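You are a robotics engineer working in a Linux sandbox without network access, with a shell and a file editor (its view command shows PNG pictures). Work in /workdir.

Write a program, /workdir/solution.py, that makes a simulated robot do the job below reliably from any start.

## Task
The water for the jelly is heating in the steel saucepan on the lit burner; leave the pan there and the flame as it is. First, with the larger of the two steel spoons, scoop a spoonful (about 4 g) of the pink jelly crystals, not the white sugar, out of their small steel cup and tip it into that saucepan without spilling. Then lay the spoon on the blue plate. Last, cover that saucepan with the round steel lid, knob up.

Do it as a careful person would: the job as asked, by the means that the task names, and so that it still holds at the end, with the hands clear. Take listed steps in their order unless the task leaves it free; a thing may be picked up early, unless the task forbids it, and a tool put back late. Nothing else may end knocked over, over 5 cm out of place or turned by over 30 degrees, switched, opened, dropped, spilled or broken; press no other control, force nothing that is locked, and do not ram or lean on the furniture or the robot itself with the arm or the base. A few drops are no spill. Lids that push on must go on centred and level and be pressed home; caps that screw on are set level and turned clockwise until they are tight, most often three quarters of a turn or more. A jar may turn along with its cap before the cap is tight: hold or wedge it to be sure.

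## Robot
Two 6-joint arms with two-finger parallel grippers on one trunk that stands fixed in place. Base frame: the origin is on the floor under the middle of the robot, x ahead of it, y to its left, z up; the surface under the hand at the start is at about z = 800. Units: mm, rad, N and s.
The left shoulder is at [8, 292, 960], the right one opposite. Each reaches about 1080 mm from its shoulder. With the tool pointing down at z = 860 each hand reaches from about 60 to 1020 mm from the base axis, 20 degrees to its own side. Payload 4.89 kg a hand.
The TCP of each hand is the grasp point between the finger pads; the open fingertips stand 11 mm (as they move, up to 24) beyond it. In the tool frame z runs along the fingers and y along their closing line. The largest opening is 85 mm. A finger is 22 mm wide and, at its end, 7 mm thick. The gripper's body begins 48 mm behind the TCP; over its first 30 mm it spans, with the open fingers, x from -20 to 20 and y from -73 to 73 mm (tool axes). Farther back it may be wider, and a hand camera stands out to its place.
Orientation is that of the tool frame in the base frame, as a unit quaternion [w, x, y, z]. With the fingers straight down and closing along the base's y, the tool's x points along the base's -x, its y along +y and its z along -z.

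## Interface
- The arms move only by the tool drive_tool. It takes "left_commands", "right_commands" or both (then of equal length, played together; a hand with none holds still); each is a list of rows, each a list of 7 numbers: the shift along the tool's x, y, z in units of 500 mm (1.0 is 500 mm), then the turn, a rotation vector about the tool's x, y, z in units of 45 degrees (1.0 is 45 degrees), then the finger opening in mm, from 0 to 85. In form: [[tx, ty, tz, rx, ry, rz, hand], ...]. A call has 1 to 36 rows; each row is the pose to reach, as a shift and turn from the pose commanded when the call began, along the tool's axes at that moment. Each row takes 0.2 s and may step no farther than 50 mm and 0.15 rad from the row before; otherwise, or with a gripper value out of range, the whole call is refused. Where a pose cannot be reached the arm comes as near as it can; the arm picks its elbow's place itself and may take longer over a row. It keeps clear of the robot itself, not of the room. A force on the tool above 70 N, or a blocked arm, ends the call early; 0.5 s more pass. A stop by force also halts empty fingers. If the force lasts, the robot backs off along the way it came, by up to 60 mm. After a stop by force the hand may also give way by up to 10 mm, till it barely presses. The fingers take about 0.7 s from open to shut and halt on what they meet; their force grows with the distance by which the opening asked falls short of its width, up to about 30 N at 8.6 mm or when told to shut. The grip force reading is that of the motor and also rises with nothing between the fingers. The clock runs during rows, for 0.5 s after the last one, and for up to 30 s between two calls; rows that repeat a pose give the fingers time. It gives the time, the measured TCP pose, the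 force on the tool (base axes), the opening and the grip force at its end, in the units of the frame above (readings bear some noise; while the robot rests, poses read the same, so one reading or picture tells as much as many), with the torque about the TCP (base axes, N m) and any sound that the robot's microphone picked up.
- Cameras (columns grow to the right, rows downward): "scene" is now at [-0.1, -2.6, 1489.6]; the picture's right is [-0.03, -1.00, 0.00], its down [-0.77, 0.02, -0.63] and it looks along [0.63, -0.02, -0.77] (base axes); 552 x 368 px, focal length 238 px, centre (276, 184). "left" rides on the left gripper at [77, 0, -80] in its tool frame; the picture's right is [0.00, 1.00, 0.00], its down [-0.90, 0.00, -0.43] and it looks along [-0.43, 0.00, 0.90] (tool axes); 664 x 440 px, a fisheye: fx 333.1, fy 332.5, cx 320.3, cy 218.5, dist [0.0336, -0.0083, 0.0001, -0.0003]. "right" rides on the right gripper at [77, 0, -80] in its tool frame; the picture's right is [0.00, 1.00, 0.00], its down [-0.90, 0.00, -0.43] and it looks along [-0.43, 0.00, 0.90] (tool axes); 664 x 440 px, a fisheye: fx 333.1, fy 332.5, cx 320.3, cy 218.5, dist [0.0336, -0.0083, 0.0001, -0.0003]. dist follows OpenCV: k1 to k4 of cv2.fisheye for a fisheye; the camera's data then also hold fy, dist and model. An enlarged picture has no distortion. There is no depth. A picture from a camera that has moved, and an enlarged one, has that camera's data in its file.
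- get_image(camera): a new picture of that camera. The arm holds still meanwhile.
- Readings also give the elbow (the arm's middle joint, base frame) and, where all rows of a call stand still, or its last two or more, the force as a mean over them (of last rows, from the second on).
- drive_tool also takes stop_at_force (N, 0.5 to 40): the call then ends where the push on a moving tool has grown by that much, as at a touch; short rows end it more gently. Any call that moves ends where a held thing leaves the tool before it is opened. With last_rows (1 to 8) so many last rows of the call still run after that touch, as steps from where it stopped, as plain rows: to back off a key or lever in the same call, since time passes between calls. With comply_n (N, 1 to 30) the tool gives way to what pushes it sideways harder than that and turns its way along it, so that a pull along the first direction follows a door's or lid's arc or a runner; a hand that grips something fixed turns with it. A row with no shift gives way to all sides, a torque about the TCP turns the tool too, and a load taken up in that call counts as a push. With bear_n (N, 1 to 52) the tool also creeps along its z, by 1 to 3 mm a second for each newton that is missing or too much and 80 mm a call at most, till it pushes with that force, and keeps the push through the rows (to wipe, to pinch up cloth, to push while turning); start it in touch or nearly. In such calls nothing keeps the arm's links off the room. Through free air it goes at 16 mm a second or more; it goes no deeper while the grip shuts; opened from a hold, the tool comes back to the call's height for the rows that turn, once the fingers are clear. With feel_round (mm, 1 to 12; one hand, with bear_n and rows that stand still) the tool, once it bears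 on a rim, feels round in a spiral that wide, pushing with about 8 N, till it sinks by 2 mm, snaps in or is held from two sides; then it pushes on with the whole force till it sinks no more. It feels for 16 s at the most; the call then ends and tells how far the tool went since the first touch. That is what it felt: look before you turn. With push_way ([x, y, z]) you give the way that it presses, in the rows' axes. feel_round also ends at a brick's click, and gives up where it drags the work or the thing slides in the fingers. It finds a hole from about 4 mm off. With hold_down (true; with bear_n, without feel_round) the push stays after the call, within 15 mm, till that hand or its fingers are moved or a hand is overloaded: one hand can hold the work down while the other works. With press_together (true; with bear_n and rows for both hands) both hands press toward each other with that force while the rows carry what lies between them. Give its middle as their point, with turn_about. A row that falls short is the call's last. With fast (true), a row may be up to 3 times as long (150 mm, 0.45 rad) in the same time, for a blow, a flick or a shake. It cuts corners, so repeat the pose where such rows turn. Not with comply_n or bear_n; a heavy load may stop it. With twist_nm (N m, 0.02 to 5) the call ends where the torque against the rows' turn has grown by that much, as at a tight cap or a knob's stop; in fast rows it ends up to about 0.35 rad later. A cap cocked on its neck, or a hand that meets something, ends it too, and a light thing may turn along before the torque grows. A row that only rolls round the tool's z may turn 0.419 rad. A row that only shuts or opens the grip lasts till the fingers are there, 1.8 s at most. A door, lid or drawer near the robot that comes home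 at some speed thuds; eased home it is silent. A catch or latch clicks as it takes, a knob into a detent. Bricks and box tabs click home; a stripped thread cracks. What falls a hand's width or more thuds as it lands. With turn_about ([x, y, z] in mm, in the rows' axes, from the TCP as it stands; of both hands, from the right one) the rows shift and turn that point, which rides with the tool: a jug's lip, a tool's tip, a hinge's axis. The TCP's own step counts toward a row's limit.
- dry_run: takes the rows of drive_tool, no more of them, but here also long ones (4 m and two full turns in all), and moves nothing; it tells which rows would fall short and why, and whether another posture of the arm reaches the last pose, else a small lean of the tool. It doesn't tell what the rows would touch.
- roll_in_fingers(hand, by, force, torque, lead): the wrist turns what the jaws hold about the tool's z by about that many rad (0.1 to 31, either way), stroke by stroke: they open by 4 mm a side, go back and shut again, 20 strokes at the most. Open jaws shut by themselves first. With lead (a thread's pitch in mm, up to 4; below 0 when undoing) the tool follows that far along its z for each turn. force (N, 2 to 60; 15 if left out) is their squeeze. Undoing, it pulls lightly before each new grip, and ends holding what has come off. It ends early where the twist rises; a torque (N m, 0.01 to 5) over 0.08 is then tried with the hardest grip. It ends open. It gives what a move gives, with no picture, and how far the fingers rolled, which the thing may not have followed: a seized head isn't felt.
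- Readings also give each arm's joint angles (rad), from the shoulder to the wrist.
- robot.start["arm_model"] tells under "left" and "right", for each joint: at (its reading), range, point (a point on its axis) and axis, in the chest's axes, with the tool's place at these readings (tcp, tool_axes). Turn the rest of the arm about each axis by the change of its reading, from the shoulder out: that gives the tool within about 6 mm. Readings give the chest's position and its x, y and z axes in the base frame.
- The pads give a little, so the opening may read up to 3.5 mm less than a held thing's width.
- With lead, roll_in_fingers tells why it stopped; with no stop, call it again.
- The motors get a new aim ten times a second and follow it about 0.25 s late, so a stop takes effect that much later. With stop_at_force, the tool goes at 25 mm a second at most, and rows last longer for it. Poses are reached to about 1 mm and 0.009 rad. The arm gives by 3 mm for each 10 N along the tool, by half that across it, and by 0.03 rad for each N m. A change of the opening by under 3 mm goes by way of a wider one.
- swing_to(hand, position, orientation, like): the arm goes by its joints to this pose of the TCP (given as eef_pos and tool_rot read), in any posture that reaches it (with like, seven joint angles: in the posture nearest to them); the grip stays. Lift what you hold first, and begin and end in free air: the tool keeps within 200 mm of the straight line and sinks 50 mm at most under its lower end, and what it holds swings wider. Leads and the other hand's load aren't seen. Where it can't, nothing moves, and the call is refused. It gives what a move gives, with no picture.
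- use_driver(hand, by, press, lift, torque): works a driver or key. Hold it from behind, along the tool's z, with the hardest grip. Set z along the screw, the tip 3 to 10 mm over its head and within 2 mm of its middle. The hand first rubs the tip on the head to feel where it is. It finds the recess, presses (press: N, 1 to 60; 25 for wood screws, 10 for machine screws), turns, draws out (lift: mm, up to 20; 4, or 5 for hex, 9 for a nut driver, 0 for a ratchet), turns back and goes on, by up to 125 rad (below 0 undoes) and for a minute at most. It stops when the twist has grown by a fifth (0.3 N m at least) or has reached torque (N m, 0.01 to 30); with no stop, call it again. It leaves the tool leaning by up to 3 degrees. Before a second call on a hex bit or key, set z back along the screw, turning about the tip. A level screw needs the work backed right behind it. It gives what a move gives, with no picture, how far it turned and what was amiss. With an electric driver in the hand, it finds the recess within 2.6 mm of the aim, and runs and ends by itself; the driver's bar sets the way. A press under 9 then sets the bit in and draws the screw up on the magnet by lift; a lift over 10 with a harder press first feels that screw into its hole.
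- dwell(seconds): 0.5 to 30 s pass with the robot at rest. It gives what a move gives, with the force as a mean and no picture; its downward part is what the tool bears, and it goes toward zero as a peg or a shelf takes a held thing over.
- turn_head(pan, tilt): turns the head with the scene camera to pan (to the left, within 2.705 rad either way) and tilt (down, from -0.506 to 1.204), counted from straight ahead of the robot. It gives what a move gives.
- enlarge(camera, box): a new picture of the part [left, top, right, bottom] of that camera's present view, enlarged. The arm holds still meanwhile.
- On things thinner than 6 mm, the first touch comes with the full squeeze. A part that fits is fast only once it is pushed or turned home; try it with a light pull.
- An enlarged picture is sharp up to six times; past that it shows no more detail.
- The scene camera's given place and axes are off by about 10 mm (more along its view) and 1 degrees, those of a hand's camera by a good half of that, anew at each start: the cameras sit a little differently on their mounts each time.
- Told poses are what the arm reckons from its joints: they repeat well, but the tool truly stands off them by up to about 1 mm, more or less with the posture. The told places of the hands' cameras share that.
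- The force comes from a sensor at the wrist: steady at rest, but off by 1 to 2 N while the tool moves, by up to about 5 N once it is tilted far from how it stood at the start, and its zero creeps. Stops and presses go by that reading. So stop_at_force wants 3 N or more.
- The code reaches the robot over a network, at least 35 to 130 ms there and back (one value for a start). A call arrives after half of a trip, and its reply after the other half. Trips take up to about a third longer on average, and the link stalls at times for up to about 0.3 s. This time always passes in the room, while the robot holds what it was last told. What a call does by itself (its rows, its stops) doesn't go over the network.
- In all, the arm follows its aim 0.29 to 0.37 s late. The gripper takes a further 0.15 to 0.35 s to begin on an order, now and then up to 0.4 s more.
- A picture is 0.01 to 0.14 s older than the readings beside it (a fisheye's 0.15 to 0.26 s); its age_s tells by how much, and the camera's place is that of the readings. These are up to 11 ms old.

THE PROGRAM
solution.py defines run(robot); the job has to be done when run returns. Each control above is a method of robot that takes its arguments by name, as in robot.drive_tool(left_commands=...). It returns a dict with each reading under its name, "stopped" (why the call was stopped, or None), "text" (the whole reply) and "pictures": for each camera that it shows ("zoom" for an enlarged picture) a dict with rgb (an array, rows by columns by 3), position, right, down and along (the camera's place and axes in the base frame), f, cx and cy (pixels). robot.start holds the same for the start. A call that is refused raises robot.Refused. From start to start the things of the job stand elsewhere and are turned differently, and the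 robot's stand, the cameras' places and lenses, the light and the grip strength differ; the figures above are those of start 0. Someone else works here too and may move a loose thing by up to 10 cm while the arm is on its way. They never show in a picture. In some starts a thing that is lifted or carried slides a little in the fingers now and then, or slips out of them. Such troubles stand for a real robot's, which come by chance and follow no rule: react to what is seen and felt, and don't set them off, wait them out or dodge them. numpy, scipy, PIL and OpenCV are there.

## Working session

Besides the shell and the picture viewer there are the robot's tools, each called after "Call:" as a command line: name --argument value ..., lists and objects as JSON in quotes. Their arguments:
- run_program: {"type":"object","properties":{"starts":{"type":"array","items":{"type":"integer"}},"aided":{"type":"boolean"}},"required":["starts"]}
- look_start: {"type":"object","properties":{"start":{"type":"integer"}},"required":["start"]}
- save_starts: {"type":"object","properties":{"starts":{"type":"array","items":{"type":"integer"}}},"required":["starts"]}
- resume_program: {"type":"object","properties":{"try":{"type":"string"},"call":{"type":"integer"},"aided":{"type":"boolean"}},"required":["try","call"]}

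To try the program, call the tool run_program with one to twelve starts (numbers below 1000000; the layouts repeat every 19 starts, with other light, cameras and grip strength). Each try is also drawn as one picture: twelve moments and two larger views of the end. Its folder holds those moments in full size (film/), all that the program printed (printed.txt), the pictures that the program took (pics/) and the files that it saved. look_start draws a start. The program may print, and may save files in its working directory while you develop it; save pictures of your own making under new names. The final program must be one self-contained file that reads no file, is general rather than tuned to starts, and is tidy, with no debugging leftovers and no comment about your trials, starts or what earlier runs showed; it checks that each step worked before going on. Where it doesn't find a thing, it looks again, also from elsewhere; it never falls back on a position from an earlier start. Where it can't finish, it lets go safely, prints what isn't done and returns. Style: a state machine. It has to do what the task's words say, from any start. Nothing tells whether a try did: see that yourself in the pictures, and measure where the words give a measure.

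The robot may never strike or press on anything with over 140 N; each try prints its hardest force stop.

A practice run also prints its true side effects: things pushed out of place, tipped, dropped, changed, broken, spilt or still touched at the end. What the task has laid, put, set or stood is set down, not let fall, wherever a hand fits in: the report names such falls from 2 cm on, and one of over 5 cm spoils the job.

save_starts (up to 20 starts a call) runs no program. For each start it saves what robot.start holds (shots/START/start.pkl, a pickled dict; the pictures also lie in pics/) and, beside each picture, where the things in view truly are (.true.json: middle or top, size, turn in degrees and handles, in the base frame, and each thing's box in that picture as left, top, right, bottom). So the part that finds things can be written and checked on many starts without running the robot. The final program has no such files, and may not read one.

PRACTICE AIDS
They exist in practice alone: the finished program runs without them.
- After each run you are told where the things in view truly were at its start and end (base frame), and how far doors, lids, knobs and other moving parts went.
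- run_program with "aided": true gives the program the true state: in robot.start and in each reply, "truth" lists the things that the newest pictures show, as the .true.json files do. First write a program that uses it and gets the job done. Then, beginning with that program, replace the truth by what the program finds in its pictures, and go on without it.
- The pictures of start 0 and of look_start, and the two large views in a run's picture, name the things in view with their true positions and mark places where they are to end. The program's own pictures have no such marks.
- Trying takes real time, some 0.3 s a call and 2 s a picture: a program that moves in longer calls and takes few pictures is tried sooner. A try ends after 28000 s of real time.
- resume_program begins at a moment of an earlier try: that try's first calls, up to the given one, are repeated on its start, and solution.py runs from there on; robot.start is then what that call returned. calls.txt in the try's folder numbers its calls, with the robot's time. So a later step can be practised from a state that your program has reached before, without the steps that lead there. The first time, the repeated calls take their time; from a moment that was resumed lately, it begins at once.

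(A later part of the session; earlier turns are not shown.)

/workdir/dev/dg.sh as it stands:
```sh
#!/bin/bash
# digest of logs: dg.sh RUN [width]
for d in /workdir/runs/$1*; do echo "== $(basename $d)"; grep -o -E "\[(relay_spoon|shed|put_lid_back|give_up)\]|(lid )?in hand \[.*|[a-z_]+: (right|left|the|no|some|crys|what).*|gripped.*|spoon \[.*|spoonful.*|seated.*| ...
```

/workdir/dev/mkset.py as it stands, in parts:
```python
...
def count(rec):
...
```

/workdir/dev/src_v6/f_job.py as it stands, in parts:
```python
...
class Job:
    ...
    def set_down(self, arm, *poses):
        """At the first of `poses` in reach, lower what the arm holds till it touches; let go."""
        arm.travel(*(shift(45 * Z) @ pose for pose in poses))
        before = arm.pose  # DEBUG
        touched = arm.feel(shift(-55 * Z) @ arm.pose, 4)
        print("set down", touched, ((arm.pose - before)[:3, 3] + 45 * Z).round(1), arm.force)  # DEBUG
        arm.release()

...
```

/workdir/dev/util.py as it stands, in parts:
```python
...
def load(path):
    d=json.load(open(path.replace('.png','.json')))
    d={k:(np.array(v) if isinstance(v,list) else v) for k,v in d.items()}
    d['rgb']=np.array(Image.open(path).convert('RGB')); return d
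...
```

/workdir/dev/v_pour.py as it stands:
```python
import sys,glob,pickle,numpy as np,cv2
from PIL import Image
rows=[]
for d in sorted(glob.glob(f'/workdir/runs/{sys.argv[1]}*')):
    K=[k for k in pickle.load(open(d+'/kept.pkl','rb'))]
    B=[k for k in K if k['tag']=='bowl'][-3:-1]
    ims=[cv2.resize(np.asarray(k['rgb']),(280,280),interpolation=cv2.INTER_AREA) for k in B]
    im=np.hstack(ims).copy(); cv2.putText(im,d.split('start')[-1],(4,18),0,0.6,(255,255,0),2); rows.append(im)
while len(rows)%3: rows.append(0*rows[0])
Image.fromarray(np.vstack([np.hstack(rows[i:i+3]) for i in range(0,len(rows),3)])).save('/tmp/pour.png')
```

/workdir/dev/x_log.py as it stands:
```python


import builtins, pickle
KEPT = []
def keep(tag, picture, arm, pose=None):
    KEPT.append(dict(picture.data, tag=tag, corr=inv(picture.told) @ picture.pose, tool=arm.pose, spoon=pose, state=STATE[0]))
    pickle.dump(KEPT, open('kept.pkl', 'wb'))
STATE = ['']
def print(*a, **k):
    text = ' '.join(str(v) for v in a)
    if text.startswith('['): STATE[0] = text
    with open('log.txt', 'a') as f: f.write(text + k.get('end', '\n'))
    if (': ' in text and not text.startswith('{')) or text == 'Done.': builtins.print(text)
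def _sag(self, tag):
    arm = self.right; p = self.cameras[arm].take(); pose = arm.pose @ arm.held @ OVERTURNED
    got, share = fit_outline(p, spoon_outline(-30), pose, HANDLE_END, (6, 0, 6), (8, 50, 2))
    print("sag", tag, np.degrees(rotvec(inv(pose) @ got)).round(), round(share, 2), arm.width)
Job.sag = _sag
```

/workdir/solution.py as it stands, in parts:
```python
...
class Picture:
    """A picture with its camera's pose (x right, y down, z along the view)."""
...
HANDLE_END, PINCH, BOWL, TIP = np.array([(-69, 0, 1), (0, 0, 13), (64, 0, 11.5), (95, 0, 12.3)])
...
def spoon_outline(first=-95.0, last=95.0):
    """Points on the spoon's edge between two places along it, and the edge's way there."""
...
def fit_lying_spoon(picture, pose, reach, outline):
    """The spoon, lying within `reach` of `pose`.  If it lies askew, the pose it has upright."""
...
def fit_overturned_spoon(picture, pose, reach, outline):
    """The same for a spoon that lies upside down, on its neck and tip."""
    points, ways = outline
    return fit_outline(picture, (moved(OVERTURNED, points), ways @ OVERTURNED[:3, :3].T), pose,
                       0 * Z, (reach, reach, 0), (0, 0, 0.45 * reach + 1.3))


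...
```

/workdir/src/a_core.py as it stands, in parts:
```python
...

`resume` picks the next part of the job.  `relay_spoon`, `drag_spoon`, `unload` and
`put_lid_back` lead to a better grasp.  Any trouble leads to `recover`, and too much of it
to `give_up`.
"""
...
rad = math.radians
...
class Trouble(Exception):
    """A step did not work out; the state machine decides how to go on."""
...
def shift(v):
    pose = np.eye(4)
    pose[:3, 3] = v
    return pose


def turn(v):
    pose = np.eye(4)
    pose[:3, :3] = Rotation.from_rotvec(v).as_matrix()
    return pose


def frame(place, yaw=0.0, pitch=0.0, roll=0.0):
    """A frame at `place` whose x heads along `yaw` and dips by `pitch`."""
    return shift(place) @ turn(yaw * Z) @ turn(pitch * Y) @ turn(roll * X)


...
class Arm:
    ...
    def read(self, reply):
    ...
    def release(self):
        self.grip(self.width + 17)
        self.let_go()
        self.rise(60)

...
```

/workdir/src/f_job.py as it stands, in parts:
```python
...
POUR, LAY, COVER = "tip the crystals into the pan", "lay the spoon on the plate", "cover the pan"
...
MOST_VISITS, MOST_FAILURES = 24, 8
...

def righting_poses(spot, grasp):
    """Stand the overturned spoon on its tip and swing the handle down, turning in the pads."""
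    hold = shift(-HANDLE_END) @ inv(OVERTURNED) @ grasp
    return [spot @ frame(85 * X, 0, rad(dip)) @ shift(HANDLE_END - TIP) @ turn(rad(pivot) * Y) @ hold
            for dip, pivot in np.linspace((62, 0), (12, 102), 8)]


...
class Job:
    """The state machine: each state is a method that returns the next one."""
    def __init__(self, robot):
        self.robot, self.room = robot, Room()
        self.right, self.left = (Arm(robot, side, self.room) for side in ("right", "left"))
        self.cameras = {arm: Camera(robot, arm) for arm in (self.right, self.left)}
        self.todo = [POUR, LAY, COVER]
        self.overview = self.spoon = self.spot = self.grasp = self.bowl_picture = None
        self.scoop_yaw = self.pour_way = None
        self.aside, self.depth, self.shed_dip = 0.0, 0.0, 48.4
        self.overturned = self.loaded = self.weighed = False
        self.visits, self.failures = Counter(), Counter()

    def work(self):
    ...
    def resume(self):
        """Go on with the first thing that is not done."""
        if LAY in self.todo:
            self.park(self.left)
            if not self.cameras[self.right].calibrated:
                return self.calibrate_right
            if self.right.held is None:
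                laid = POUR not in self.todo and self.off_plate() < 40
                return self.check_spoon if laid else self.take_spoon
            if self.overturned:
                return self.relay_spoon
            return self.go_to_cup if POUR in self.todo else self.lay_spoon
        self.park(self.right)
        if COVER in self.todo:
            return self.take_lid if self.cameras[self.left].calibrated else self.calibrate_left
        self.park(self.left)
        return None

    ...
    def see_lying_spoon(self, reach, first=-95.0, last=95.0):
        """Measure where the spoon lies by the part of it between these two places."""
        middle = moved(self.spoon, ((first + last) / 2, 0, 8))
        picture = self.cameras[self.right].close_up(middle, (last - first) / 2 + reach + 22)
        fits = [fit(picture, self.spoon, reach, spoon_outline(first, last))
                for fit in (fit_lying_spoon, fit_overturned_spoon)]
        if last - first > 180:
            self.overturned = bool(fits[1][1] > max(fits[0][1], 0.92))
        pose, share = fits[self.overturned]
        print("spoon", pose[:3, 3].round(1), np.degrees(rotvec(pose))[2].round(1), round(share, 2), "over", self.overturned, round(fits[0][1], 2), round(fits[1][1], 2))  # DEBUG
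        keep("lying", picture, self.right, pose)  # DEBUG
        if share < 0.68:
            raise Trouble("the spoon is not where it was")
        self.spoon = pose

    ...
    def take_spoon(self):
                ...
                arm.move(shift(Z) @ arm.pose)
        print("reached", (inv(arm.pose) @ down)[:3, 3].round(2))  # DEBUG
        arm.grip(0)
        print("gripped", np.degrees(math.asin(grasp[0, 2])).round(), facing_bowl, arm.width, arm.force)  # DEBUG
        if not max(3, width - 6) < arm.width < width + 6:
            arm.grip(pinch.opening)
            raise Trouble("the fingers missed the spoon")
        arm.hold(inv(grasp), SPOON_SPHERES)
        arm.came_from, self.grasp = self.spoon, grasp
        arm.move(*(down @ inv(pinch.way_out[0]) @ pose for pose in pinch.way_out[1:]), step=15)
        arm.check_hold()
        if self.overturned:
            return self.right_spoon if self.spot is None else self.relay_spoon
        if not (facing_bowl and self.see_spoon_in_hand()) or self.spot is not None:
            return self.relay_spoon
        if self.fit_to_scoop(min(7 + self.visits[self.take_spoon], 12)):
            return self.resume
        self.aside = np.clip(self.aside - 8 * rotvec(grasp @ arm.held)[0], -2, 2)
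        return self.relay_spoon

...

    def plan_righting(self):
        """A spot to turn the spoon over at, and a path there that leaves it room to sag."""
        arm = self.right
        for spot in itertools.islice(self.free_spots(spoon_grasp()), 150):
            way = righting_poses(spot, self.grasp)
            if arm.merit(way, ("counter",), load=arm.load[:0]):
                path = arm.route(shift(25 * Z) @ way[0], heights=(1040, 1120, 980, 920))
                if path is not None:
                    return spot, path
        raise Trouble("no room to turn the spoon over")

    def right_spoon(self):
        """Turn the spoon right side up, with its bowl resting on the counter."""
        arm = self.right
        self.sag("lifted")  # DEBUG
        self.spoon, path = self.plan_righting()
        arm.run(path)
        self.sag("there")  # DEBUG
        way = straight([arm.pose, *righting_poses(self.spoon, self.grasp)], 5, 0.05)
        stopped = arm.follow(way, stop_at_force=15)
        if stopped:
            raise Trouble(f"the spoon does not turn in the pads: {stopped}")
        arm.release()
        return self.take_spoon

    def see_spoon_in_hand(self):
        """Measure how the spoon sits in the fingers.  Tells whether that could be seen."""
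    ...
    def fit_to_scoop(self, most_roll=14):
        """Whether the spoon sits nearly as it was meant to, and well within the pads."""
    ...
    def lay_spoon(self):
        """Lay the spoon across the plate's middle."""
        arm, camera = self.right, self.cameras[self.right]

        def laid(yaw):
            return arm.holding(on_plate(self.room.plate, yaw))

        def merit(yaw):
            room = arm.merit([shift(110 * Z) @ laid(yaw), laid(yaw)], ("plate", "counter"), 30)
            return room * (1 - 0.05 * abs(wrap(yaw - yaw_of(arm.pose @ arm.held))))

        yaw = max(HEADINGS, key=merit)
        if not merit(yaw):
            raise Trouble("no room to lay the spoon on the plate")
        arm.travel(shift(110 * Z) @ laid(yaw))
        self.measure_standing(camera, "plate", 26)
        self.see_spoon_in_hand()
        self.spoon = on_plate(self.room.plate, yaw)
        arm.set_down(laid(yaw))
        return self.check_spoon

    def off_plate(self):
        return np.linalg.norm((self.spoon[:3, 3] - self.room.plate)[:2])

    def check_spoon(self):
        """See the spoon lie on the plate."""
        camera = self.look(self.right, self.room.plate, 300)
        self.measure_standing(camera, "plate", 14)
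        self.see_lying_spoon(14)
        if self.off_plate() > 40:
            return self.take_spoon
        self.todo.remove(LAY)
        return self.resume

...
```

```bash
cd /workdir && python3 - <<'EOF'
def sub(f, a, b):
    s=open(f).read()
    assert s.count(a)==1, (f,a,s.count(a))
    open(f,'w').write(s.replace(a,b))
f='src/f_job.py'
sub(f,'''        if last - first > 180:
            self.overturned = bool(fits[1][1] > max(fits[0][1], 0.92))
        pose, share = fits[self.overturned]
''','''        pose, share = fits[self.overturned]
''')
sub(f,'''        if share < 0.68:
''','''        if fits[not self.overturned][1] > max(share + 0.04, 0.86):
            self.overturned = not self.overturned
            raise Trouble("the spoon lies the other way up")
        if share < 0.68:
''')
sub(f,'''        arm.release()
        return self.take_spoon
''','''        arm.release()
        self.overturned = False
        return self.take_spoon
''')
sub(f,'''        self.sag("lifted")  # DEBUG
''','')
sub(f,'''        self.sag("there")  # DEBUG
''','')
sub(f,'''    return [spot @ frame(85 * X, 0, rad(dip)) @ shift(HANDLE_END - TIP) @ turn(rad(pivot) * Y) @ hold
            for dip, pivot in np.linspace((62, 0), (12, 102), 8)]''','''    return [spot @ frame(85 * X, 0, dip) @ frame(HANDLE_END - TIP, 0, pivot) @ hold
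            for dip, pivot in np.radians(np.linspace((62, 0), (12, 102), 8))]''')
s=open(f).read().replace('right_spoon','turn_spoon_over').replace('righting_poses','turning_poses').replace('plan_righting','plan_turning'); open(f,'w').write(s)
sub('src/a_core.py','''`resume` picks the next part of the job.  `relay_spoon`, `drag_spoon`, `unload` and
`put_lid_back` lead to a better grasp.  Any trouble leads to `recover`, and too much of it
to `give_up`.''','''`resume` picks the next part of the job.  `relay_spoon`, `drag_spoon`, `turn_spoon_over`,
`unload` and `put_lid_back` lead to a better grasp.  Any trouble leads to `recover`, and too
much of it to `give_up`.''')
EOF
sed -i 's/plan_righting/plan_turning/' dev/t_flip.py; dev/final.sh; python3 dev/lint.py
cat > dev/t_over.py <<'EOF'
import sys,glob,pickle,numpy as np,builtins
sys.path.insert(0,'/workdir')
from solution import *
print=builtins.print
from multiprocessing import Pool
def job(d):
    out=[]
    K=[k for k in pickle.load(open(d+'/kept.pkl','rb')) if k['tag']=='lying']
    for i,k in enumerate(K):
        p=Picture(k,k['corr']); dist=np.linalg.norm(p.pose[:3,3]-k['spoon'][:3,3])
        facing=k['tool'][:3,0]@k['spoon'][:3,0]>0
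        ol,reach=(spoon_outline(),14) if dist>250 else (spoon_outline(-10) if facing else spoon_outline(-95,20),5)
        out.append((d[-12:],i,k['state'],round(dist),bool(facing),round(fit_lying_spoon(p,k['spoon'],reach,ol)[1],2),round(fit_overturned_spoon(p,k['spoon'],reach,ol)[1],2)))
    return out
if __name__=='__main__':
    with Pool(2) as P:
        R=sum(P.map(job,[d for d in sorted(glob.glob('runs/02[457]*')) if '112' not in d]),[])
    for r in sorted([r for r in R if r[6]>0.7],key=lambda r:r[5]-r[6])[:14]: print(*r)
    print(len(R))
EOF
timeout 560 python3 dev/t_over.py; dev/build.sh dev/x_log.py
```

```text
1598 solution.py
lint done
027_start115 7 [take_spoon] 173 True 0.79 0.78
027_start110 2 [take_spoon] 317 False 0.89 0.87
027_start110 5 [take_spoon] 319 False 0.93 0.9
/024_start96 1 [take_spoon] 165 False 0.96 0.92
/024_start95 6 [take_spoon] 318 False 0.9 0.86
027_start119 2 [take_spoon] 310 False 0.97 0.92
027_start115 4 [take_spoon] 173 True 0.8 0.75
/024_start92 3 [take_spoon] 304 False 0.95 0.89
025_start104 0 [take_spoon] 308 False 0.97 0.91
025_start107 3 [take_spoon] 308 False 0.94 0.88
/025_start98 0 [take_spoon] 318 False 0.94 0.88
027_start119 11 [ 538.9 -312.8  819.5] [-2.1 -0.2  0. ] 0.4 285 True 0.96 0.9
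027_start120 0 [take_spoon] 308 False 0.87 0.81
/024_start95 5 [take_spoon] 318 False 0.88 0.82
212
1646 solution.py
```

Call:
run_program --starts '[121,122,123,124,125,126,127,128,129,130,131,132]'

```text
start 121: the program ran to its end; ended at 357 s after 145 calls; force stops 0; side effects: spoon was dropped, not set down; picture: runs/033_start121/film.png
truly, at the start (base frame, mm): steel spoon middle [523.0, 26.0, 809.0], turned 159.0 degrees; steel cup of jelly crystals middle [466.0, 154.0, 821.0], turned -177.0 degrees; steel saucepan middle [797.0, 56.0, 970.0], turned 175.0 degrees; side plate middle [544.0, -244.0, 810.0], turned 174.0 degrees; saucepan lid middle [565.0, 309.0, 816.0], turned -91.0 degrees; right burner knob middle [679.0, -302.0, 856.0], turned to 0.0 degrees (shut 0.0, open 140.0)
truly, at the end (base frame, mm): steel spoon middle [545.0, -232.0, 823.0], turned 116.0 degrees; steel cup of jelly crystals middle [466.0, 154.0, 821.0], turned -177.0 degrees; steel saucepan middle [797.0, 56.0, 970.0], turned 175.0 degrees; side plate middle [544.0, -244.0, 810.0], turned 174.0 degrees; saucepan lid middle [864.0, 51.0, 1006.0], turned -61.0 degrees
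truly, parts that move: right burner knob turns from 0 (shut) to 140 (open) degrees: 0 at the start, 0 to 0 on the way, 0 at the end; left burner knob turns from 0 (shut) to 140 (open) degrees: 90 at the start, 90 to 90 on the way, 90 at the end; right crockery cupboard door turns from 0 (shut) to 108 (open) degrees: 0 at the start, 0 to 0 on the way, 0 at the end
take_spoon: the spoon is not where it was
lay_spoon: what was held has slipped out
Done.

start 122: the program ran to its end; ended at 238 s after 105 calls; force stops 0; side effects: none; picture: runs/033_start122/film.png
truly, at the start (base frame, mm): steel spoon middle [428.0, 12.0, 809.0], turned 79.0 degrees; steel cup of jelly crystals middle [452.0, 285.0, 821.0], turned 143.0 degrees; steel saucepan middle [797.0, 56.0, 970.0], turned 175.0 degrees; side plate middle [549.0, -230.0, 810.0], turned 85.0 degrees; saucepan lid middle [448.0, 552.0, 816.0], turned -70.0 degrees; left burner knob middle [679.0, 53.0, 856.0], turned to 90.0 degrees (shut 0.0, open 140.0); round cake mould middle [745.0, 365.0, 829.0], turned -90.0 degrees; right burner knob middle [679.0, -302.0, 856.0], turned to 0.0 degrees (shut 0.0, open 140.0)
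truly, at the end (base frame, mm): steel spoon middle [550.0, -230.0, 822.0], turned 110.0 degrees; steel cup of jelly crystals middle [452.0, 285.0, 821.0], turned 143.0 degrees; steel saucepan middle [797.0, 56.0, 970.0], turned 175.0 degrees; side plate middle [549.0, -230.0, 810.0], turned 85.0 degrees; saucepan lid middle [864.0, 51.0, 1006.0], turned -30.0 degrees
truly, parts that move: left burner knob turns from 0 (shut) to 140 (open) degrees: 90 at the start, 90 to 90 on the way, 90 at the end; right burner knob turns from 0 (shut) to 140 (open) degrees: 0 at the start, 0 to 0 on the way, 0 at the end; right crockery cupboard door turns from 0 (shut) to 108 (open) degrees: 0 at the start, 0 to 0 on the way, 0 at the end
Done.

start 123: the program ran to its end; ended at 220 s after 97 calls; force stops 0; side effects: none; picture: runs/033_start123/film.png
truly, at the start (base frame, mm): steel spoon middle [391.0, -94.0, 809.0], turned 5.0 degrees; steel cup of jelly crystals middle [512.0, 36.0, 821.0], turned 162.0 degrees; steel saucepan middle [747.0, -44.0, 970.0], turned 175.0 degrees; side plate middle [405.0, -250.0, 810.0], turned -4.0 degrees; saucepan lid middle [425.0, 241.0, 816.0], turned -127.0 degrees; right burner knob middle [629.0, -402.0, 856.0], turned to 0.0 degrees (shut 0.0, open 140.0); left burner knob middle [629.0, -47.0, 856.0], turned to 90.0 degrees (shut 0.0, open 140.0)
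truly, at the end (base frame, mm): steel spoon middle [405.0, -249.0, 822.0], turned -100.0 degrees; steel cup of jelly crystals middle [512.0, 36.0, 821.0], turned 162.0 degrees; steel saucepan middle [747.0, -44.0, 970.0], turned 175.0 degrees; side plate middle [405.0, -250.0, 810.0], turned -4.0 degrees; saucepan lid middle [815.0, -49.0, 1006.0], turned 33.0 degrees
truly, parts that move: right burner knob turns from 0 (shut) to 140 (open) degrees: 0 at the start, 0 to 0 on the way, 0 at the end; left burner knob turns from 0 (shut) to 140 (open) degrees: 90 at the start, 90 to 90 on the way, 90 at the end; right crockery cupboard door turns from 0 (shut) to 108 (open) degrees: 0 at the start, 0 to 0 on the way, 0 at the end
Done.

start 124: the program ran to its end; ended at 239 s after 105 calls; force stops 0; side effects: none; picture: runs/033_start124/film.png
truly, at the start (base frame, mm): steel spoon middle [518.0, -132.0, 809.0], turned -16.0 degrees; steel cup of jelly crystals middle [438.0, 93.0, 821.0], turned 96.0 degrees; steel saucepan middle [747.0, -44.0, 970.0], turned 175.0 degrees; side plate middle [446.0, -329.0, 810.0], turned -122.0 degrees; saucepan lid middle [474.0, 298.0, 816.0], turned 39.0 degrees; left burner knob middle [629.0, -47.0, 856.0], turned to 90.0 degrees (shut 0.0, open 140.0)
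truly, at the end (base frame, mm): steel spoon middle [445.0, -330.0, 822.0], turned 141.0 degrees; steel cup of jelly crystals middle [438.0, 93.0, 821.0], turned 96.0 degrees; steel saucepan middle [747.0, -44.0, 970.0], turned 175.0 degrees; side plate middle [446.0, -329.0, 810.0], turned -122.0 degrees; saucepan lid middle [813.0, -48.0, 1006.0], turned -171.0 degrees
truly, parts that move: left burner knob turns from 0 (shut) to 140 (open) degrees: 90 at the start, 90 to 90 on the way, 90 at the end; right burner knob turns from 0 (shut) to 140 (open) degrees: 0 at the start, 0 to 0 on the way, 0 at the end; right crockery cupboard door turns from 0 (shut) to 108 (open) degrees: 0 at the start, 0 to 0 on the way, 0 at the end
Done.

start 125: the program ran to its end; ended at 399 s after 178 calls; force stops 0; side effects: none; picture: runs/033_start125/film.png
truly, at the start (base frame, mm): steel spoon middle [449.0, 41.0, 809.0], turned 173.0 degrees; steel cup of jelly crystals middle [399.0, 165.0, 821.0], turned -55.0 degrees; steel saucepan middle [747.0, 56.0, 970.0], turned 175.0 degrees; side plate middle [462.0, -169.0, 810.0], turned -76.0 degrees; saucepan lid middle [446.0, 372.0, 816.0], turned 107.0 degrees; round cake mould middle [695.0, 365.0, 829.0], turned -90.0 degrees; banana slice middle [646.0, 568.0, 818.0], turned -41.0 degrees; banana slice middle [646.0, 569.0, 809.0], turned -35.0 degrees; spoilt banana slice middle [684.0, 540.0, 809.0], turned 96.0 degrees; mango cube middle [704.0, 563.0, 825.0], turned -153.0 degrees; mango cube middle [732.0, 541.0, 827.0], turned -113.0 degrees; banana slice middle [642.0, 613.0, 818.0], turned -84.0 degrees; banana slice middle [677.0, 593.0, 816.0], turned -34.0 degrees; mango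 cube middle [704.0, 561.0, 812.0], turned -151.0 degrees; mango cube middle [708.0, 590.0, 826.0], turned 87.0 degrees
truly, at the end (base frame, mm): steel spoon middle [462.0, -170.0, 822.0], turned 120.0 degrees; steel cup of jelly crystals middle [399.0, 165.0, 821.0], turned -55.0 degrees; steel saucepan middle [747.0, 56.0, 970.0], turned 175.0 degrees; side plate middle [462.0, -169.0, 810.0], turned -76.0 degrees; saucepan lid middle [816.0, 51.0, 1006.0], turned 177.0 degrees
truly, parts that move: left burner knob turns from 0 (shut) to 140 (open) degrees: 90 at the start, 90 to 90 on the way, 90 at the end; right burner knob turns from 0 (shut) to 140 (open) degrees: 0 at the start, 0 to 0 on the way, 0 at the end; right crockery cupboard door turns from 0 (shut) to 108 (open) degrees: 0 at the start, 0 to 0 on the way, 0 at the end
take_spoon: right arm: the fingers are empty
go_to_cup: what was held has slipped out
take_spoon: what was held has slipped out
Done.

start 126: the program ran to its end; ended at 289 s after 127 calls; force stops 0; side effects: none; picture: runs/033_start126/film.png
truly, at the start (base frame, mm): steel spoon middle [551.0, -94.0, 809.0], turned 11.0 degrees; steel cup of jelly crystals middle [527.0, 66.0, 821.0], turned -42.0 degrees; steel saucepan middle [797.0, 6.0, 970.0], turned 175.0 degrees; side plate middle [528.0, -285.0, 810.0], turned -84.0 degrees; saucepan lid middle [440.0, 254.0, 816.0], turned 166.0 degrees
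truly, at the end (base frame, mm): steel spoon middle [527.0, -286.0, 823.0], turned 109.0 degrees; steel cup of jelly crystals middle [527.0, 66.0, 821.0], turned -42.0 degrees; steel saucepan middle [797.0, 6.0, 970.0], turned 175.0 degrees; side plate middle [528.0, -285.0, 810.0], turned -84.0 degrees; saucepan lid middle [865.0, 1.0, 1006.0], turned -114.0 degrees
truly, parts that move: left burner knob turns from 0 (shut) to 140 (open) degrees: 90 at the start, 90 to 90 on the way, 90 at the end; right burner knob turns from 0 (shut) to 140 (open) degrees: 0 at the start, 0 to 0 on the way, 0 at the end; right crockery cupboard door turns from 0 (shut) to 108 (open) degrees: 0 at the start, 0 to 0 on the way, 0 at the end
take_spoon: the spoon is not where it was
Done.

start 127: the program ran to its end; ended at 193 s after 91 calls; force stops 0; side effects: none; picture: runs/033_start127/film.png
truly, at the start (base frame, mm): steel spoon middle [570.0, 35.0, 809.0], turned 151.0 degrees; steel cup of jelly crystals middle [564.0, 180.0, 821.0], turned 135.0 degrees; steel saucepan middle [797.0, 56.0, 970.0], turned 175.0 degrees; side plate middle [484.0, -191.0, 810.0], turned 151.0 degrees; saucepan lid middle [497.0, 369.0, 816.0], turned 136.0 degrees
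truly, at the end (base frame, mm): steel spoon middle [484.0, -189.0, 822.0], turned 131.0 degrees; steel cup of jelly crystals middle [564.0, 180.0, 821.0], turned 135.0 degrees; steel saucepan middle [797.0, 56.0, 970.0], turned 175.0 degrees; side plate middle [484.0, -191.0, 810.0], turned 151.0 degrees; saucepan lid middle [865.0, 51.0, 1006.0], turned -174.0 degrees
truly, parts that move: left burner knob turns from 0 (shut) to 140 (open) degrees: 90 at the start, 90 to 90 on the way, 90 at the end; right burner knob turns from 0 (shut) to 140 (open) degrees: 0 at the start, 0 to 0 on the way, 0 at the end; right crockery cupboard door turns from 0 (shut) to 108 (open) degrees: 0 at the start, 0 to 0 on the way, 0 at the end
Done.

start 128: the program ran to its end; ended at 275 s after 128 calls; force stops 0; side effects: none; picture: runs/033_start128/film.png
truly, at the start (base frame, mm): steel spoon middle [578.0, 25.0, 809.0], turned 84.0 degrees; steel cup of jelly crystals middle [465.0, 105.0, 821.0], turned -70.0 degrees; steel saucepan middle [797.0, 6.0, 970.0], turned 175.0 degrees; side plate middle [454.0, -306.0, 810.0], turned 87.0 degrees; saucepan lid middle [532.0, 373.0, 816.0], turned -110.0 degrees
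truly, at the end (base frame, mm): steel spoon middle [455.0, -307.0, 822.0], turned 130.0 degrees; steel cup of jelly crystals middle [465.0, 105.0, 821.0], turned -70.0 degrees; steel saucepan middle [797.0, 6.0, 970.0], turned 175.0 degrees; side plate middle [454.0, -306.0, 810.0], turned 87.0 degrees; saucepan lid middle [865.0, 2.0, 1006.0], turned -70.0 degrees
truly, parts that move: left burner knob turns from 0 (shut) to 140 (open) degrees: 90 at the start, 90 to 90 on the way, 90 at the end; right burner knob turns from 0 (shut) to 140 (open) degrees: 0 at the start, 0 to 0 on the way, 0 at the end; right crockery cupboard door turns from 0 (shut) to 108 (open) degrees: 0 at the start, 0 to 0 on the way, 0 at the end; store cupboard door turns from 0 (shut) to 108 (open) degrees: 0 at the start, 0 to 0 on the way, 0 at the end
go_to_cup: what was held has slipped out
Done.

start 129: the program ran to its end; ended at 288 s after 131 calls; force stops 0; side effects: none; picture: runs/033_start129/film.png
truly, at the start (base frame, mm): steel spoon middle [553.0, -149.0, 809.0], turned 7.0 degrees; steel cup of jelly crystals middle [469.0, 93.0, 821.0], turned -2.0 degrees; steel saucepan middle [797.0, -44.0, 970.0], turned 175.0 degrees; side plate middle [540.0, -375.0, 810.0], turned 81.0 degrees; saucepan lid middle [541.0, 345.0, 816.0], turned 164.0 degrees; right burner knob middle [679.0, -402.0, 856.0], turned to 0.0 degrees (shut 0.0, open 140.0); round cake mould middle [745.0, 265.0, 829.0], turned -90.0 degrees; left burner knob middle [679.0, -47.0, 856.0], turned to 90.0 degrees (shut 0.0, open 140.0)
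truly, at the end (base frame, mm): steel spoon middle [540.0, -376.0, 822.0], turned 99.0 degrees; steel cup of jelly crystals middle [469.0, 93.0, 821.0], turned -2.0 degrees; steel saucepan middle [797.0, -44.0, 970.0], turned 175.0 degrees; side plate middle [540.0, -375.0, 810.0], turned 81.0 degrees; saucepan lid middle [865.0, -49.0, 1006.0], turned -157.0 degrees
truly, parts that move: right burner knob turns from 0 (shut) to 140 (open) degrees: 0 at the start, 0 to 0 on the way, 0 at the end; left burner knob turns from 0 (shut) to 140 (open) degrees: 90 at the start, 90 to 90 on the way, 90 at the end; right crockery cupboard door turns from 0 (shut) to 108 (open) degrees: 0 at the start, 0 to 0 on the way, 0 at the end
go_to_cup: what was held has slipped out
Done.

start 130: the program ran to its end; ended at 253 s after 109 calls; force stops 0; side effects: none; picture: runs/033_start130/film.png
truly, at the start (base frame, mm): steel spoon middle [472.0, 10.0, 809.0], turned 7.0 degrees; steel cup of jelly crystals middle [442.0, 241.0, 821.0], turned 41.0 degrees; steel saucepan middle [747.0, 56.0, 970.0], turned 175.0 degrees; side plate middle [480.0, -266.0, 810.0], turned 102.0 degrees; saucepan lid middle [420.0, 443.0, 816.0], turned -25.0 degrees; round cake mould middle [695.0, 365.0, 829.0], turned -90.0 degrees; left burner knob middle [629.0, 53.0, 856.0], turned to 90.0 degrees (shut 0.0, open 140.0); pan support middle [808.0, 54.0, 901.0], turned -90.0 degrees; drip tray middle [808.0, 54.0, 884.0], turned -90.0 degrees
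truly, at the end (base frame, mm): steel spoon middle [480.0, -271.0, 822.0], turned 119.0 degrees; steel cup of jelly crystals middle [442.0, 241.0, 821.0], turned 41.0 degrees; steel saucepan middle [747.0, 56.0, 970.0], turned 175.0 degrees; side plate middle [480.0, -266.0, 810.0], turned 101.0 degrees; saucepan lid middle [814.0, 52.0, 1006.0], turned 45.0 degrees
truly, parts that move: left burner knob turns from 0 (shut) to 140 (open) degrees: 90 at the start, 90 to 90 on the way, 90 at the end; right burner knob turns from 0 (shut) to 140 (open) degrees: 0 at the start, 0 to 0 on the way, 0 at the end; right crockery cupboard door turns from 0 (shut) to 108 (open) degrees: 0 at the start, 0 to 0 on the way, 0 at the end
take_spoon: the spoon is not where it was
Done.

start 131: the program ran to its end; ended at 234 s after 100 calls; force stops 0; side effects: none; picture: runs/033_start131/film.png
truly, at the start (base frame, mm): steel spoon middle [548.0, -20.0, 809.0], turned 18.0 degrees; steel cup of jelly crystals middle [502.0, 171.0, 821.0], turned -47.0 degrees; steel saucepan middle [797.0, 56.0, 970.0], turned 175.0 degrees; side plate middle [472.0, -230.0, 810.0], turned -75.0 degrees; saucepan lid middle [542.0, 570.0, 816.0], turned 5.0 degrees; left burner knob middle [679.0, 53.0, 856.0], turned to 90.0 degrees (shut 0.0, open 140.0)
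truly, at the end (base frame, mm): steel spoon middle [474.0, -228.0, 822.0], turned 141.0 degrees; steel cup of jelly crystals middle [502.0, 171.0, 821.0], turned -47.0 degrees; steel saucepan middle [797.0, 56.0, 970.0], turned 175.0 degrees; side plate middle [472.0, -230.0, 810.0], turned -75.0 degrees; saucepan lid middle [865.0, 53.0, 1006.0], turned 15.0 degrees
truly, parts that move: left burner knob turns from 0 (shut) to 140 (open) degrees: 90 at the start, 90 to 90 on the way, 90 at the end; right burner knob turns from 0 (shut) to 140 (open) degrees: 0 at the start, 0 to 0 on the way, 0 at the end; right crockery cupboard door turns from 0 (shut) to 108 (open) degrees: 0 at the start, 0 to 0 on the way, 0 at the end
Done.

start 132: the program ran to its end; ended at 257 s after 119 calls; force stops 0; side effects: none; picture: runs/033_start132/film.png
truly, at the start (base frame, mm): steel spoon middle [513.0, -18.0, 809.0], turned -7.0 degrees; steel cup of jelly crystals middle [406.0, 198.0, 821.0], turned 11.0 degrees; steel saucepan middle [797.0, 6.0, 970.0], turned 175.0 degrees; side plate middle [482.0, -248.0, 810.0], turned -152.0 degrees; saucepan lid middle [498.0, 394.0, 816.0], turned 145.0 degrees; left burner knob middle [679.0, 3.0, 856.0], turned to 90.0 degrees (shut 0.0, open 140.0)
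truly, at the end (base frame, mm): steel spoon middle [482.0, -249.0, 823.0], turned 120.0 degrees; steel cup of jelly crystals middle [406.0, 198.0, 821.0], turned 11.0 degrees; steel saucepan middle [797.0, 6.0, 970.0], turned 175.0 degrees; side plate middle [482.0, -248.0, 810.0], turned -152.0 degrees; saucepan lid middle [865.0, 2.0, 1006.0], turned -174.0 degrees
truly, parts that move: left burner knob turns from 0 (shut) to 140 (open) degrees: 90 at the start, 90 to 90 on the way, 90 at the end; right burner knob turns from 0 (shut) to 140 (open) degrees: 0 at the start, 0 to 0 on the way, 0 at the end; right crockery cupboard door turns from 0 (shut) to 108 (open) degrees: 0 at the start, 0 to 0 on the way, 0 at the end
take_lid: what was held has slipped out
take_lid: the fingers missed the knob
Done.
```

```bash
cd /workdir; for s in 121 125 128 129; do dev/dg.sh 033_start$s 1500 | tail -1 | sed "s/^/$s: /"; done; sed -n '/take_lid/,$p' runs/033_start132/log.txt | cut -c1-200; grep -A12 "\[lay_spoon" runs/033_start121/log.txt | cut -c1-200; python3 dev/v_pour.py 033
```

```text
121: S(522,25,159)|S(521,26,159)|S(522,36,153)|take_spoon: the spoon is not where it was|S(468,89,159)|S(466,90,159)|G(25 True 8.5)|H-0[-15 1 0]8.5|[relay_spoon]|S(468,37,158)|S(466,38,158)|G(40 True 7.1)|H-0[-1 -1 1]7.1|H-5[0 8 -1]6.9|H-6[0 9 -1]6.9|[shed]|H-5[2 8 -1]6.9|= 6.04 0.0 48.4|[shed]|H-7[3 11 -2]6.4|= 3.17 0.0 50.4|H-8[2 11 -1]6.4|[shed]|H-6[3 11 -1]6.4|= 3.46 0.6 49.4|H-7[2 11 -1]6.4|= 3.26 0.6 49.4|H-10[-0 13 -1]6.4|= 0.0 0.6 49.4|lay_spoon: SLIP|S(546,-230,116)|G(-90 30.4)|LH [-0.4 -0.8 0] [0 -0.4 -0] 0.99 30.4|LH [0 -1.1 -0.4] [0.4 0 0] 0.98 30.4|LH [-0.4 -1.5 -1.2] [0.4 -0.4 -0] 0.95 30.4|seated [0 0 -2] [-0.9 -0.6 0] 0.85
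125: S(448,41,172)|S(447,41,172)|S(448,40,172)|G(25 True 7.2)|H0[4 0 -1]7.2|[relay_spoon]|S(449,43,153)|S(448,43,153)|G(40 True 7.2)|take_spoon: the fingers are empty|S(462,37,153)|S(460,37,154)|S(460,37,153)|G(40 True 7.2)|H-0[1 -1 -0]7.2|go_to_cup: SLIP|S(520,6,152)|S(519,7,152)|S(518,8,152)|G(40 True 6.4)|take_spoon: SLIP|S(521,6,151)|S(520,6,151)|S(520,5,151)|G(40 True 6.4)|H-1[3 1 -0]6.4|H-0[-4 2 1]6.4|H-1[-3 4 0]6.4|[shed]|H0[-5 4 1]6.4|= 5.11 0.0 48.4|[shed]|H0[-4 7 1]6.4|= 2.12 0.0 49.7|H-0[-7 8 2]6.4|[shed]|H0[-6 8 1]6.4|= 5.64 0.6 47.7|[shed]|H0[-5 8 1]6.4|= 3.98 0.6 49.7|H0[-7 6 2]6.4|= 3.93 0.6 49.7|H1[-7 6 2]6.4|= 0.0 0.6 49.7|H0[-1 6 0]6.4|S(461,-169,119)|G(-130 30.7)|LH [-0 0.4 0] [-0.4 0.4 -0] 1.0 30.7|LH [-0.5 0.8 0] [-0 0.8 -0] 0.99 30.7|LH [-0.5 0.8 -0.4] [-0 0.8 -0] 0.95 30.7|seated [1.5 -0.3 -2] [0.6 0.6 0] 0.92
128: S(577,24,83)|S(578,26,83)|S(578,25,83)|G(40 True 7.2)|H0[1 -1 -0]7.2|go_to_cup: SLIP|S(484,-48,69)|S(485,-47,70)|S(485,-46,70)|G(40 True 7.2)|H-0[11 -1 0]7.2|[relay_spoon]|S(487,-49,70)|S(488,-47,70)|S(489,-47,71)|G(40 True 7.2)|H-0[0 -1 -1]7.2|H-0[3 -1 -1]7.2|H-0[4 -1 -1]7.2|[shed]|H0[-0 -2 -1]7.2|= 3.52 0.0 48.4|H-0[1 3 -1]7.2|= 3.7 0.0 48.4|H-1[2 3 -1]7.2|= 0.0 0.0 48.4|H-1[0 3 -0]7.2|S(454,-307,130)|G(-100 30.8)|LH [0.7 0.4 0.1] [-0.8 0.5 0] 1.0 30.8|LH [-0.2 -0.3 -1.4] [-2.1 -1.7 0] 0.95 30.8|LH [-0.2 -0.4 -1.8] [-2.5 -1.7 0] 0.98 30.8|seated [0.8 0.5 -2] [-0 0.3 0] 0.84
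129: S(552,-149,7)|S(555,-149,6)|S(556,-149,7)|G(40 True 7.2)|H-2[8 -1 -0]7.2|[relay_spoon]|S(552,-151,8)|S(554,-151,8)|S(555,-151,8)|G(40 True 8.1)|H-1[4 -1 -1]8.1|go_to_cup: SLIP|S(537,-22,-77)|S(537,-23,-78)|S(537,-24,-78)|G(40 True 7.2)|H-1[-0 -1 -2]7.2|H-3[3 5 -0]7.2|H-3[0 6 0]7.2|[shed]|H-4[-1 11 0]6.8|= 4.29 0.0 48.4|H-5[-2 14 1]6.8|= 3.82 0.0 48.4|H-5[-2 14 1]6.8|= 0.0 0.0 48.4|H-5[-2 14 1]6.8|S(539,-376,99)|G(-100 31.2)|LH [0.4 -0.4 0.8] [-0.4 -0 0] 0.99 31.2|LH [-1.4 -0.5 -1.1] [2.3 -2.1 0] 1.0 30.8|LH [-1.3 -0.7 -2.4] [1.9 -2.6 0] 0.98 30.8|seated [1.1 -1.1 -2] [0 0 0] 0.89
[take_lid] measure lid 0.81 [498.2 393.9 804.7] [-0.8  0.   0. ] 0.11
gripped -110.0 31.4 [1.  0.6 3.1]
take_lid: what was held has slipped out
[recover] [survey] {'cup': (0.72, array([408., 198.])), 'plate': (0.62, array([ 484., -248.])), 'lid': (0.84, array([498., 392.]))}
[resume] [take_lid] measure lid 0.81 [497.9 393.  804.7] [-0.1  1.   0. ] 0.22
gripped -110.0 0.0 [ 0.5 -0.2  2.2]
take_lid: the fingers missed the knob
[recover] [survey] {'cup': (0.72, array([408., 198.])), 'plate': (0.62, array([ 484., -248.])), 'lid': (0.85, array([502., 452.]))}
[resume] [take_lid] measure lid 0.8 [502.4 451.9 804.7] [ 0.4 -0.1  0. ] 0.17
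gripped -100.0 31.4 [ 1.2 -0.2  3.2]
lid in hand [0.8 1.1 1.6] [-0.   0.4  0. ] 0.98 31.4
[cover] cover 1.9091417041610894 -59.99999999999999
lid in hand [ 0.4 -0.3 -0.1] [14.9 -2.2 -0.4] 0.99 30.0
lid in hand [ 0.4 -0.3 -0.6] [14.5 -2.2 -0.4] 1.0 30.0
set down [ 0.1 -0.1 11.3] [1.7 1.5 3.6]
[check_lid] seated [ 1.1  0.3 -2. ] [0. 0. 0.] 0.89
[resume] Done.
[lay_spoon] lay_spoon: what was held has slipped out
[recover] [survey] {'cup': (0.75, array([462., 158.])), 'plate': (0.61, array([ 546., -248.])), 'lid': (0.85, array([562., 314.])), 'spoon': (0.57, array([ 548., -228.]))}
[resume] [check_spoon] measure plate 0.96 [ 544.  -245.1  819.5] [-2.   2.9  0. ] 0.29
lying roll -14.0 0.83 0.95 spoon [ 546.3 -230.9  813.1] 116.7 0.95 over False 0.95 0.88
[resume] [calibrate_left] view 1.0 view 1.0 view 1.0 view 1.0 calibrated [565.1 308.3 804.7] [-4.2  2.3  7.1] 0.35
measure pan 1.0 [864.6  50.8 991.5] [-1.   0.3  0. ] 0.36
[take_lid] measure lid 0.78 [564.  308.4 804.7] [-1.1  0.2  0. ] 0.05
gripped -90.0 30.4 [ 0.2 -1.9  2.1]
lid in hand [-0.4 -0.8  0. ] [ 0.  -0.4 -0. ] 0.99 30.4
[cover] cover 1.9179145625892884 -59.99999999999999
lid in hand [ 0.  -1.1 -0.4] [0.4 0.  0. ] 0.98 30.4
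lid in hand [-0.4 -1.5 -1.2] [ 0.4 -0.4 -0. ] 0.95 30.4
set down [ 0. -0. 10.] [ 2.6 -2.5  2.7]
```

View /tmp/pour.png

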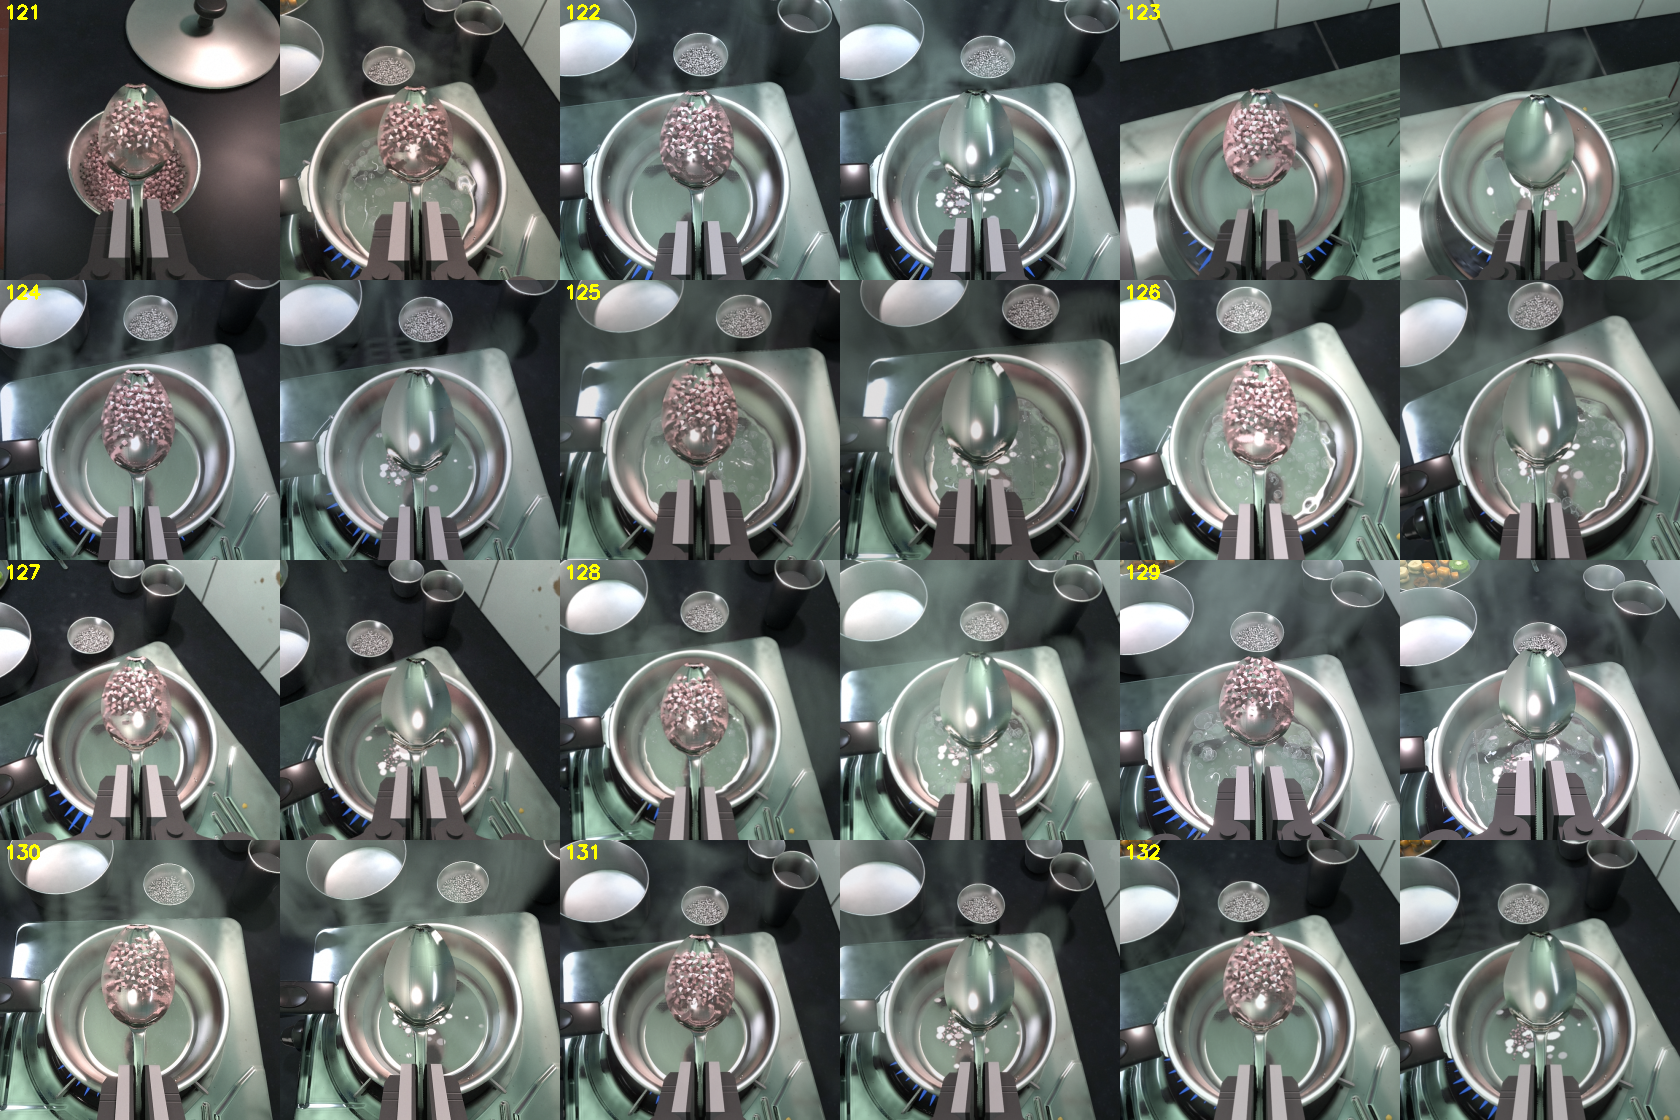

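```bash
cd /workdir && python3 - <<'EOF'
def sub(f, a, b):
    s=open(f).read()
    assert s.count(a)==1, (f,a,s.count(a))
    open(f,'w').write(s.replace(a,b))
f='src/f_job.py'
sub(f,'''        self.overturned = self.loaded = self.weighed = False
''','''        self.overturned = self.loaded = self.weighed = self.laid = False
''')
sub(f,'''                laid = POUR not in self.todo and self.off_plate() < 40
                return self.check_spoon if laid else self.take_spoon
''','''                return self.check_spoon if self.spoon_may_stay() else self.take_spoon
''')
sub(f,'''    def check_spoon(self):''','''    def spoon_may_stay(self):
        """A spoon that fell onto the plate is taken up and laid there, unless it can't be taken."""
        settled = self.laid or self.failures[self.take_spoon] >= MOST_FAILURES - 2
        return POUR not in self.todo and settled and self.off_plate() < 40

    def check_spoon(self):''')
sub(f,'''        arm.set_down(laid(yaw))
''','''        arm.set_down(laid(yaw))
        self.laid = True
''')
sub(f,'''        arm.came_from, self.grasp = self.spoon, grasp
''','''        arm.came_from, self.grasp, self.laid = self.spoon, grasp, False
''')
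sub(f,'''        if not (facing_bowl and self.see_spoon_in_hand()) or self.spot is not None:
            return self.relay_spoon
        if self.fit_to_scoop(min(7 + self.visits[self.take_spoon], 12)):
''','''        if not (facing_bowl and self.see_spoon_in_hand()) or self.spot is not None:
            return self.relay_spoon
        if POUR not in self.todo or self.fit_to_scoop(min(7 + self.visits[self.take_spoon], 12)):
''')
EOF
cat > dev/x_plate.py <<'EOF'


class Proxy:
    def __init__(self, robot, start):
        self._r, self.start = robot, start
    def __getattr__(self, k):
        return getattr(self._r, k)


def run(robot):
    job = Job(Proxy(robot, pickle.load(open('/workdir/shots/121/start.pkl', 'rb'))))
    for arm in (job.right, job.left):
        arm.read(robot.start)
    job.todo = [LAY]
    job.work()
EOF
dev/build.sh dev/x_log.py dev/x_plate.py; grep -n "dwell\|get_image" runs/033_start121/calls.txt | paste -sd' '; grep -o "bite.*" runs/033_start121/log.txt | paste -sd' '
```

```text
1666 solution.py
2:2 1.7 s get_image 4:4 9.4 s get_image 7:7 20.7 s get_image 28:28 61.5 s dwell 31:31 67.0 s get_image 33:33 75.2 s get_image 88:88 205.9 s dwell 92:92 216.6 s dwell 95:95 221.7 s get_image 97:97 229.2 s get_image 100:100 238.7 s get_image 103:103 251.3 s get_image 106:106 261.4 s get_image 109:109 272.5 s get_image 133:133 327.5 s get_image 135:135 332.7 s get_image 137:137 335.3 s get_image
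bite 12.0 0.1 bite 8.6 7.0 bite 8.8 7.4 bite 9.0 6.4 bite 7.4 9.2 bite 6.6 9.5 bite 6.9 8.0
```

Call:
save_starts --starts '[121]'

```text
shots/121: start.pkl, pics/000_scene.true.json, pics/000_right.true.json, pics/000_left.true.json
```

Call:
resume_program --try "033_start121" --call 97 --aided true

```text
start 121: the program ran to its end; ended at 833 s after 181 calls; force stops 0; side effects: spoon was dropped, not set down; picture: runs/035_start121/film.png
truly, at the start (base frame, mm): steel spoon middle [523.0, 26.0, 809.0], turned 159.0 degrees; steel cup of jelly crystals middle [466.0, 154.0, 821.0], turned -177.0 degrees; steel saucepan middle [797.0, 56.0, 970.0], turned 175.0 degrees; side plate middle [544.0, -244.0, 810.0], turned 174.0 degrees; saucepan lid middle [565.0, 309.0, 816.0], turned -91.0 degrees; right burner knob middle [679.0, -302.0, 856.0], turned to 0.0 degrees (shut 0.0, open 140.0)
truly, at the end (base frame, mm): steel spoon middle [548.0, -252.0, 822.0], turned 114.0 degrees; steel cup of jelly crystals middle [466.0, 154.0, 821.0], turned -177.0 degrees; steel saucepan middle [797.0, 56.0, 970.0], turned 175.0 degrees; side plate middle [544.0, -244.0, 810.0], turned 174.0 degrees; saucepan lid middle [565.0, 309.0, 816.0], turned -91.0 degrees
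truly, parts that move: right burner knob turns from 0 (shut) to 140 (open) degrees: 0 at the start, 0 to 0 on the way, 0 at the end; left burner knob turns from 0 (shut) to 140 (open) degrees: 90 at the start, 90 to 90 on the way, 90 at the end; right crockery cupboard door turns from 0 (shut) to 108 (open) degrees: 0 at the start, 0 to 0 on the way, 0 at the end
take_spoon: what was held has slipped out
survey: the spoon is not to be seen
survey: the spoon is not to be seen
survey: the spoon is not to be seen
survey: the spoon is not to be seen
survey: the spoon is not to be seen
survey: the spoon is not to be seen
survey: the spoon is not to be seen
survey: the spoon is not to be seen
Not done: lay the spoon on the plate
```

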